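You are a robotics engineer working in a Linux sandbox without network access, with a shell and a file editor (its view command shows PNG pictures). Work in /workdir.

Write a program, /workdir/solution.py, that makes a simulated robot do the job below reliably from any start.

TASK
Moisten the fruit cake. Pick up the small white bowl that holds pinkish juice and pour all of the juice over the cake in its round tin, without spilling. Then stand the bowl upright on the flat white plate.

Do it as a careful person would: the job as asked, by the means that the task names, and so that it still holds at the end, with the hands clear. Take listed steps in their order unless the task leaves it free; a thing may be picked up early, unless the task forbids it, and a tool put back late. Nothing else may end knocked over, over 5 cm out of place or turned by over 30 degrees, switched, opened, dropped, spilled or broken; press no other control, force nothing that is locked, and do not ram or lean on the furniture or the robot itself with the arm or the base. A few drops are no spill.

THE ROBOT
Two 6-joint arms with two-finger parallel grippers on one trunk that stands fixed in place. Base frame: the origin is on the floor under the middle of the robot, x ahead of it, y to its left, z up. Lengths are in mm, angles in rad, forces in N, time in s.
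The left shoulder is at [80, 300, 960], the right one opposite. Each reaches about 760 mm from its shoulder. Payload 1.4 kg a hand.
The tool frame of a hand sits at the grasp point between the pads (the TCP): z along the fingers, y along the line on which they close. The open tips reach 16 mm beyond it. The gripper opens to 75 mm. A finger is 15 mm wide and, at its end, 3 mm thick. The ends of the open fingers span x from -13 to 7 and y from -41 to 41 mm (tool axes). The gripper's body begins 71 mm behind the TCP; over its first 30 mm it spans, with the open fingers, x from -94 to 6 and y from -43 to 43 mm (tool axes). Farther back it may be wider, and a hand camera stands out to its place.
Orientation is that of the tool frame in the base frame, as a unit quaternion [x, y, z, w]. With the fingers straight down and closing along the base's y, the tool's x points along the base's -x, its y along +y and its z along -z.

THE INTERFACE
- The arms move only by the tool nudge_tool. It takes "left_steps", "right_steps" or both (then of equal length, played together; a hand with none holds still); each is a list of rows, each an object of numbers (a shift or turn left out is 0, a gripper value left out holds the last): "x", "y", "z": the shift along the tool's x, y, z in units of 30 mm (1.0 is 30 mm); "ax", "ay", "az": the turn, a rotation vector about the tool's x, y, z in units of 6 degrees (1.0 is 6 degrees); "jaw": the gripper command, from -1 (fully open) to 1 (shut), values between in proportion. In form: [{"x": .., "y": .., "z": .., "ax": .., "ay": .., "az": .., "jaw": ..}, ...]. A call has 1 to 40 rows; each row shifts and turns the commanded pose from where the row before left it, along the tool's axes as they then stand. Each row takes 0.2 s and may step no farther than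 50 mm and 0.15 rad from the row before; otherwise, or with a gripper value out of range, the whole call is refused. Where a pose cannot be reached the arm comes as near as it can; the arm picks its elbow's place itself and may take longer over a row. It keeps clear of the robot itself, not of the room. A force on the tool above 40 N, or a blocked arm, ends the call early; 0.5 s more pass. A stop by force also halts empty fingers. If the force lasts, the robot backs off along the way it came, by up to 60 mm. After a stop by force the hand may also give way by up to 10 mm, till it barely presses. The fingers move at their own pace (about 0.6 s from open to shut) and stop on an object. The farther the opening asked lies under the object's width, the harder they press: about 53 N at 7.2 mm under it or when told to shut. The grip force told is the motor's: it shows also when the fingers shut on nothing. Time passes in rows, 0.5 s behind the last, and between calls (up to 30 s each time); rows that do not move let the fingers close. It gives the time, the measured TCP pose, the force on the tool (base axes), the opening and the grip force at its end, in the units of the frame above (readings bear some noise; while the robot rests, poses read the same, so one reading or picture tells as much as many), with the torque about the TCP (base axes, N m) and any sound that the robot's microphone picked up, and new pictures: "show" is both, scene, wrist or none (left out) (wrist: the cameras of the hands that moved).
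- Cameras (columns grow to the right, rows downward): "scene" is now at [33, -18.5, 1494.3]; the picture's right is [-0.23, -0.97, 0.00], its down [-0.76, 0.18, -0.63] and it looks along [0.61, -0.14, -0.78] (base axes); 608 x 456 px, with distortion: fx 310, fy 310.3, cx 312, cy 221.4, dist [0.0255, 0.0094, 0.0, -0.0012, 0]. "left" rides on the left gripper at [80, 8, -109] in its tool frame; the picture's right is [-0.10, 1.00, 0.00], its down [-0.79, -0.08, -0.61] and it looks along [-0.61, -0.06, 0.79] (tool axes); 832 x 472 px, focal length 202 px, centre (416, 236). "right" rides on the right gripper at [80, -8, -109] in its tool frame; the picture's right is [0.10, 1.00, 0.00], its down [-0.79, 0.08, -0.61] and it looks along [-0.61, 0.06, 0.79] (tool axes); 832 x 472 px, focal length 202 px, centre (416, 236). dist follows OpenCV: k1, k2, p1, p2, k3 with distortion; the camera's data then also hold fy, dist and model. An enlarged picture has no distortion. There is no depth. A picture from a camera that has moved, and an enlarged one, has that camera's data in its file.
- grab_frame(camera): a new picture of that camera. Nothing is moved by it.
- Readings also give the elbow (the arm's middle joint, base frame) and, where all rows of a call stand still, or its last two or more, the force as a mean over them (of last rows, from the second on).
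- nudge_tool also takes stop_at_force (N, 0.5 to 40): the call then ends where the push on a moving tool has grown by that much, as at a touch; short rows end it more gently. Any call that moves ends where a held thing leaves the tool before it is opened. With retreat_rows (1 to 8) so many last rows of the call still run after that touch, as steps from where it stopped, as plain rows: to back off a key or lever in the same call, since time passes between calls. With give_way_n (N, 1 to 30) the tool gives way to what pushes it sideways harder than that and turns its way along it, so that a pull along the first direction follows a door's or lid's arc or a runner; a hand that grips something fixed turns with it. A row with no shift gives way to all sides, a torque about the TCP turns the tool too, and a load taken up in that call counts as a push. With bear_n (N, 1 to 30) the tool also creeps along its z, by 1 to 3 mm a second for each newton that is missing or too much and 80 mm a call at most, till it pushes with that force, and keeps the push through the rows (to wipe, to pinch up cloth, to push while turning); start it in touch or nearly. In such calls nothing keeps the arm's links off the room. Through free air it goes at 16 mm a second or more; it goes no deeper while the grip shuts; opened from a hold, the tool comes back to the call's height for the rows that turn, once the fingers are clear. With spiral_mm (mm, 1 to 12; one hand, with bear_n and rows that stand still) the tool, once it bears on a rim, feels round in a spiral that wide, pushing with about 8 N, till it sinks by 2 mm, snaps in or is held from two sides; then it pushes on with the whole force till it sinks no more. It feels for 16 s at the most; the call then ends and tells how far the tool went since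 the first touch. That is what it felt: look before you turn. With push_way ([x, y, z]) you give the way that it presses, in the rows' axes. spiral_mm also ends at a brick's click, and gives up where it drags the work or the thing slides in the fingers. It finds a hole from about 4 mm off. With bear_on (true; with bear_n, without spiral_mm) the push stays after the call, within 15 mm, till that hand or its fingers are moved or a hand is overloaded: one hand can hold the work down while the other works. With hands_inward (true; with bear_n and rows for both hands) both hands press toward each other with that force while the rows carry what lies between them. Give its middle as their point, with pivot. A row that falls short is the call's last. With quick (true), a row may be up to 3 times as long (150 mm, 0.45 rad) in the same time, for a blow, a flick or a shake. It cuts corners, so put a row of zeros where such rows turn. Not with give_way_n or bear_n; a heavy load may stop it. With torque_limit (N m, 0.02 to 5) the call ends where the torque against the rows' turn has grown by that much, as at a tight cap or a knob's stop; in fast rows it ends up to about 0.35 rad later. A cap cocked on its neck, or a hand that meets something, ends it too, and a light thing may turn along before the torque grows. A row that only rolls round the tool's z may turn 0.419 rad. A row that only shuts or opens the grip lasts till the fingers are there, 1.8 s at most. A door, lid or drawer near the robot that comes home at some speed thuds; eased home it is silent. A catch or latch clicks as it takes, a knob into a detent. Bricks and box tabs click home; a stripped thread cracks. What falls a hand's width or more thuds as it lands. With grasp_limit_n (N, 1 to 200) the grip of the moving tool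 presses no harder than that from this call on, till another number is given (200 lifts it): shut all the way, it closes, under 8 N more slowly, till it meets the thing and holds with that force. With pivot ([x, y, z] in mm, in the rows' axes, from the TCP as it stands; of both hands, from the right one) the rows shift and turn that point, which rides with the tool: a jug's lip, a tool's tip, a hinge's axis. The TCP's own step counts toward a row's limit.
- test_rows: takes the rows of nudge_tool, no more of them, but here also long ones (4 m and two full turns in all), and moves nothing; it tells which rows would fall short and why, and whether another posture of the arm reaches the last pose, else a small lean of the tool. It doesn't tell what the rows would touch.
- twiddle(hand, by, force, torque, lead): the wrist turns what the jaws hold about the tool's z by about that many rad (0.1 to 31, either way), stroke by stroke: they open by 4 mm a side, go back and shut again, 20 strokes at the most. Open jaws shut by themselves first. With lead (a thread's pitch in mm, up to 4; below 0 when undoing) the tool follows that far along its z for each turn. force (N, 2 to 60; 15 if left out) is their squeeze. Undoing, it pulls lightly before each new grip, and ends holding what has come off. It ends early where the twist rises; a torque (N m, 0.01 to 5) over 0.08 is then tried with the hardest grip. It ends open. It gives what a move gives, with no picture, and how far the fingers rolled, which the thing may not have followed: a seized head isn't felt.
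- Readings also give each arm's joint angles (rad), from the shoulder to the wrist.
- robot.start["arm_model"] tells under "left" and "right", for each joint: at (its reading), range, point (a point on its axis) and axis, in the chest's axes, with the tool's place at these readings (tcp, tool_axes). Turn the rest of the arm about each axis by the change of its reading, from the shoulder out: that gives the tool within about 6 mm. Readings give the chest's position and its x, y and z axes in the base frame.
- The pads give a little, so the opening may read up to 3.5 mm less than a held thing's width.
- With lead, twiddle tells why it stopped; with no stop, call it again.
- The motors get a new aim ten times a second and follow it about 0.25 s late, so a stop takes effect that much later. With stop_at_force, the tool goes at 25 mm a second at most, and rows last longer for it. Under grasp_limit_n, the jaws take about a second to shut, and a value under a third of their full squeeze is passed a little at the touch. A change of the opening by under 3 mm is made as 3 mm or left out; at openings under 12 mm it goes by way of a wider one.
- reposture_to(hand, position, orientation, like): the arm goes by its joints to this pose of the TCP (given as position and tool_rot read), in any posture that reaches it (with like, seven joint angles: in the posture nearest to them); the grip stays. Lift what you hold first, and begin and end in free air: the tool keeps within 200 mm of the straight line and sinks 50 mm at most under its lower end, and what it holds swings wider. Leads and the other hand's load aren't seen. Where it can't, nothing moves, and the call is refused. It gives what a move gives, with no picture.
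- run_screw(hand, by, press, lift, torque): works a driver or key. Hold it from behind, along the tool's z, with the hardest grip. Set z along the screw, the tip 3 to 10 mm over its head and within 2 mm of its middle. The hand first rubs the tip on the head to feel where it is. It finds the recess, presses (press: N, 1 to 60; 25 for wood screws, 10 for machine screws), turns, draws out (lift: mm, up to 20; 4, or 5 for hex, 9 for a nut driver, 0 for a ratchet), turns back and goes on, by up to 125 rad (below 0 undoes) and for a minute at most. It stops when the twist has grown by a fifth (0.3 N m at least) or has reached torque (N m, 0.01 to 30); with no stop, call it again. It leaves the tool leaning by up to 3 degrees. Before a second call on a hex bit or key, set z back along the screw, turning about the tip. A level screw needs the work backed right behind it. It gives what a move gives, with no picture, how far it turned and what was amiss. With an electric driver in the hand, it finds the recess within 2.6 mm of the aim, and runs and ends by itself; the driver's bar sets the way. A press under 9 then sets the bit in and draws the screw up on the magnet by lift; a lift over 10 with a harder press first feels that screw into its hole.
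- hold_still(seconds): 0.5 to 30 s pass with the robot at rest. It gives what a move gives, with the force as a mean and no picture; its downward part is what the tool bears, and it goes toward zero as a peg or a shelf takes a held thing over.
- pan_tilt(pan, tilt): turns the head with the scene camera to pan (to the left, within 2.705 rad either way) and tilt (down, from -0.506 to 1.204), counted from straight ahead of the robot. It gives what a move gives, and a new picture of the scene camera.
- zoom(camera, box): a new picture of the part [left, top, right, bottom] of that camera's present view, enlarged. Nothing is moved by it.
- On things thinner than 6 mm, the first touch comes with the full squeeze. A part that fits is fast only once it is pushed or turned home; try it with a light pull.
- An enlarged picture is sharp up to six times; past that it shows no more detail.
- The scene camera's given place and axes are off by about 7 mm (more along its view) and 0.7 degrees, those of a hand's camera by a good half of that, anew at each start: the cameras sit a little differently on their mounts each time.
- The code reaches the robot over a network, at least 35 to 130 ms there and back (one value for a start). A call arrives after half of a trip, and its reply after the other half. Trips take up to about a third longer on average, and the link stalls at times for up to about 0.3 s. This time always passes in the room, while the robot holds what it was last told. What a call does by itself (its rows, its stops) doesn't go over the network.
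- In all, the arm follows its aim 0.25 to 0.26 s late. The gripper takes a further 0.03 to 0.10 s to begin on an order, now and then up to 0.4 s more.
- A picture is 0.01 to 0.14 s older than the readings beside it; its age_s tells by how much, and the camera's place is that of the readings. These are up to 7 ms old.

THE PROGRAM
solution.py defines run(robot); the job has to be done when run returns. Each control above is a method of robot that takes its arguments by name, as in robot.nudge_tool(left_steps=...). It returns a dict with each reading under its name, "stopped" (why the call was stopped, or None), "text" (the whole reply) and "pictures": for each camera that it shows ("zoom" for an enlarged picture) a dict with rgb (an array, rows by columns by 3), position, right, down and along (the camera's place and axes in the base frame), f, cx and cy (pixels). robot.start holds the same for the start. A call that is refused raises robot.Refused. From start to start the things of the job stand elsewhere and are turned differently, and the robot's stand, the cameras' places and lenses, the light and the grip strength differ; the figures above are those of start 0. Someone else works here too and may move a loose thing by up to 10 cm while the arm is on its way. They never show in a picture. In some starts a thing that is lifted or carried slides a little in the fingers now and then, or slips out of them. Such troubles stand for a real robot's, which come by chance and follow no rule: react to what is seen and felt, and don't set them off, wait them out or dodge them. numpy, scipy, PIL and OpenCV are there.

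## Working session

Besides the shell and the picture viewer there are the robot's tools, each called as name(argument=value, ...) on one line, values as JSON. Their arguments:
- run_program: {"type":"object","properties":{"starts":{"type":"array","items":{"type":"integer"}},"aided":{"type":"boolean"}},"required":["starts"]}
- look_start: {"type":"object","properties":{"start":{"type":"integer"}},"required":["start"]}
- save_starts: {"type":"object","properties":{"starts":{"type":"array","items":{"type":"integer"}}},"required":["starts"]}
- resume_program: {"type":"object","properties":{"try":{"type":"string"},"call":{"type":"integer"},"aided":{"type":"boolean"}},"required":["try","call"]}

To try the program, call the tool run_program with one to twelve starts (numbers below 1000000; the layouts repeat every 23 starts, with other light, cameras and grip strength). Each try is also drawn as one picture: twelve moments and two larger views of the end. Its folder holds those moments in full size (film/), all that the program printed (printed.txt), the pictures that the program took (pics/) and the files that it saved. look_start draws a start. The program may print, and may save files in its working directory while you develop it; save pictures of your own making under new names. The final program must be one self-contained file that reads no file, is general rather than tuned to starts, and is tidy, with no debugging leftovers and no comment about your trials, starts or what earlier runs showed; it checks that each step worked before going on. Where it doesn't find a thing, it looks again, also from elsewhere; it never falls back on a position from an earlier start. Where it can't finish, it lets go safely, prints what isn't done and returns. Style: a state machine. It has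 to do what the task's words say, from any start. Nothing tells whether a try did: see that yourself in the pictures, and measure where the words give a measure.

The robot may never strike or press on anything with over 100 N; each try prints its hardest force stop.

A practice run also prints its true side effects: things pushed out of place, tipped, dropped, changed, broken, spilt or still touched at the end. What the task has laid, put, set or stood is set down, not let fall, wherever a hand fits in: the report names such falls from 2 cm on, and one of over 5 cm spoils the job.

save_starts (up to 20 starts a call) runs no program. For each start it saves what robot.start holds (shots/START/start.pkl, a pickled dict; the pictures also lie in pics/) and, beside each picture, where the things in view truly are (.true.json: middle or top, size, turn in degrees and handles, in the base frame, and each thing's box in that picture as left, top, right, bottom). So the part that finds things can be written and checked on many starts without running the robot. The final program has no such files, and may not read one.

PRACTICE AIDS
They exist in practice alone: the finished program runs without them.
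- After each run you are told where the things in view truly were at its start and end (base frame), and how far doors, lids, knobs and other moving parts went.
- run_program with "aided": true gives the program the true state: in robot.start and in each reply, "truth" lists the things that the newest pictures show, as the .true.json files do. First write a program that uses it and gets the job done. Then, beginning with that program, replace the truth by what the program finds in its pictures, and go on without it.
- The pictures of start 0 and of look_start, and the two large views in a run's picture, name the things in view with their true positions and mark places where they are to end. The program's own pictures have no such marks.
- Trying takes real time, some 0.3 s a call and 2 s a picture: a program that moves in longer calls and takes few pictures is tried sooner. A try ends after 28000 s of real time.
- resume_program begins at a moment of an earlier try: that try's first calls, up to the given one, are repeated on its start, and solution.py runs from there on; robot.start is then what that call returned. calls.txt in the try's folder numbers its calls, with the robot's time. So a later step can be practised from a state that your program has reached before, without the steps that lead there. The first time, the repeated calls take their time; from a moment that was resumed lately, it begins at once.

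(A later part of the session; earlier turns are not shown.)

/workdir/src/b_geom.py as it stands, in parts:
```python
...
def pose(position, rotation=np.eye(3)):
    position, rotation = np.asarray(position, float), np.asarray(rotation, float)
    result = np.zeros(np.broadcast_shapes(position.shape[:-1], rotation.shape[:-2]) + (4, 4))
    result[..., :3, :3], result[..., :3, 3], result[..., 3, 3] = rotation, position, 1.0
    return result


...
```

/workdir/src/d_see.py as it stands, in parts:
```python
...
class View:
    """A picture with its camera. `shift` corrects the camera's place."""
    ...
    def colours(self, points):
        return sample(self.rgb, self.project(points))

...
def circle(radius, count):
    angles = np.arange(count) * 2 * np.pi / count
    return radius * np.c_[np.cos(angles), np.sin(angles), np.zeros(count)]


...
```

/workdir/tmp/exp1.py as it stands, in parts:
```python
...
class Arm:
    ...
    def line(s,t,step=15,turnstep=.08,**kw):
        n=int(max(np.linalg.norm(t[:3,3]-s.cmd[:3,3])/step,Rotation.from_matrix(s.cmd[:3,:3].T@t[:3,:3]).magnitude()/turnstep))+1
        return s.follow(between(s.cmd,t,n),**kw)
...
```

View /workdir/tmp/o.png

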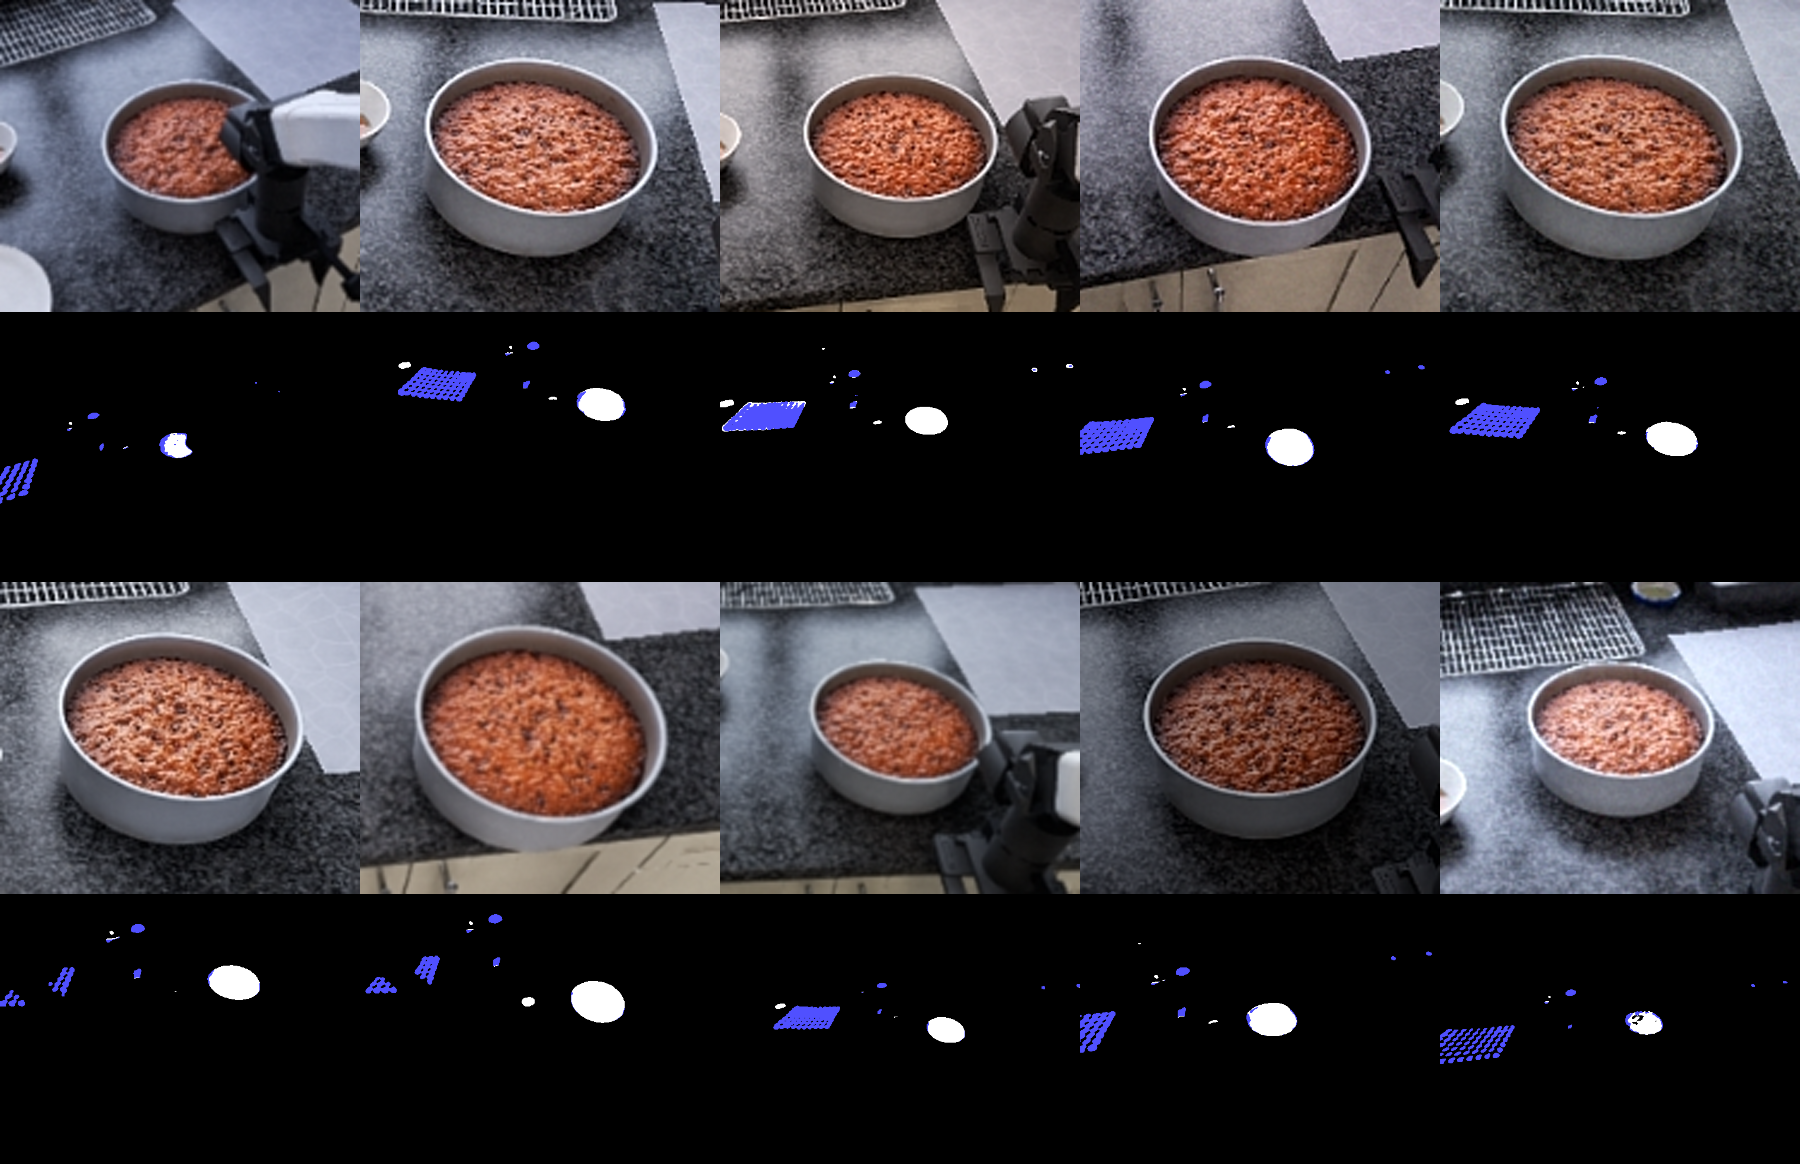

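```bash
cd /workdir; cat > tmp/common.py <<'E'
import json,time,pickle,sys,glob,os
exec(''.join(open(f'/workdir/src/{n}.py').read() for n in('a_head','b_geom','c_plan','d_see')))
np.set_printoptions(precision=1,suppress=True,linewidth=200)
def load(path):
    p=json.load(open(path.replace('.png','.json')));p['rgb']=cv2.imread(path)[...,::-1].copy();return p
def truth(i): return {t['name']:np.array(t.get('centre',t.get('top'))) for t in json.load(open(f'/workdir/shots/{i}/pics/000_scene.true.json'))['things']}
def start(i): return pickle.load(open(f'/workdir/shots/{i}/start.pkl','rb'))
def draw(v,pts,box=None,k=3,gamma=.7,col=((0,255,0),(255,0,0),(0,255,255),(255,0,255))):
    x0,y0,x1,y1=box or (0,0,*map(int,v.size))
    im=cv2.resize((255*(np.clip(v.rgb,0,255)/255)**gamma)[y0:y1,x0:x1].astype(np.uint8),None,fx=k,fy=k,interpolation=cv2.INTER_CUBIC)
    for P,c in zip(pts,col):
        for p in P: cv2.circle(im,(int(round((p[0]-x0+.5)*k-.5)),int(round((p[1]-y0+.5)*k-.5))),1,c,-1)
    return im
def save(ims,cols,name='/workdir/tmp/o.png'):
    h=max(i.shape[0] for i in ims);w=max(i.shape[1] for i in ims);o=np.zeros((h*((len(ims)+cols-1)//cols),w*cols,3),np.uint8)
    for k,i in enumerate(ims): o[h*(k//cols):h*(k//cols)+i.shape[0],w*(k%cols):w*(k%cols)+i.shape[1]]=i
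    cv2.imwrite(name,o[...,::-1])
E
cat > tmp/t4.py <<'E'
exec(open('tmp/common.py').read())
# mean image of the open fingers over starts
ims=[]
for h in('left','right'):
    acc=[];offs=[]
    for i in range(40):
        s=start(i);p=s['pictures'][h];T=pose(s[h+'_position'],Rotation.from_quat(s[h+'_tool_rot']).as_matrix())
        v=View(p)
        offs.append(np.r_[T[:3,:3].T@(v.position-T[:3,3]),p['f'],p['cx'],p['cy'],(v.axes@T[:3,:3])[2]*100])
        xs,ys=np.meshgrid(np.arange(-90,25,.25),np.arange(-80,80,.25),indexing='ij')
        P=np.stack([np.full_like(xs,6),ys,xs],-1)[::-1]
        acc.append(v.colours(P@T[:3,:3].T+T[:3,3]))
    print(np.mean(offs,0),np.std(offs,0))
    ims+= [np.clip(255*(np.median(acc,0)/255)**.5,0,255).astype(np.uint8)]+[(255*(acc[k]/255)**.5).astype(np.uint8) for k in(1,2)]
for im in ims:
    for z in range(-80,21,20): cv2.line(im,(0,(25-z)*4),(10,(25-z)*4),(255,0,0));
    cv2.line(im,(320,0),(320,460),(255,0,0))
save(ims,3)
E
python3 tmp/t4.py
```

```text
[  80.2    7.8 -109.9  202.5  416.   236.   -60.9   -6.    79.1] [0.5 0.5 0.2 0.  0.  0.  0.1 0.1 0.1]
[  80.1   -7.8 -109.4  202.5  416.   236.   -60.9    6.    79.1] [0.6 0.3 0.7 0.  0.  0.  0.1 0.1 0.1]
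```

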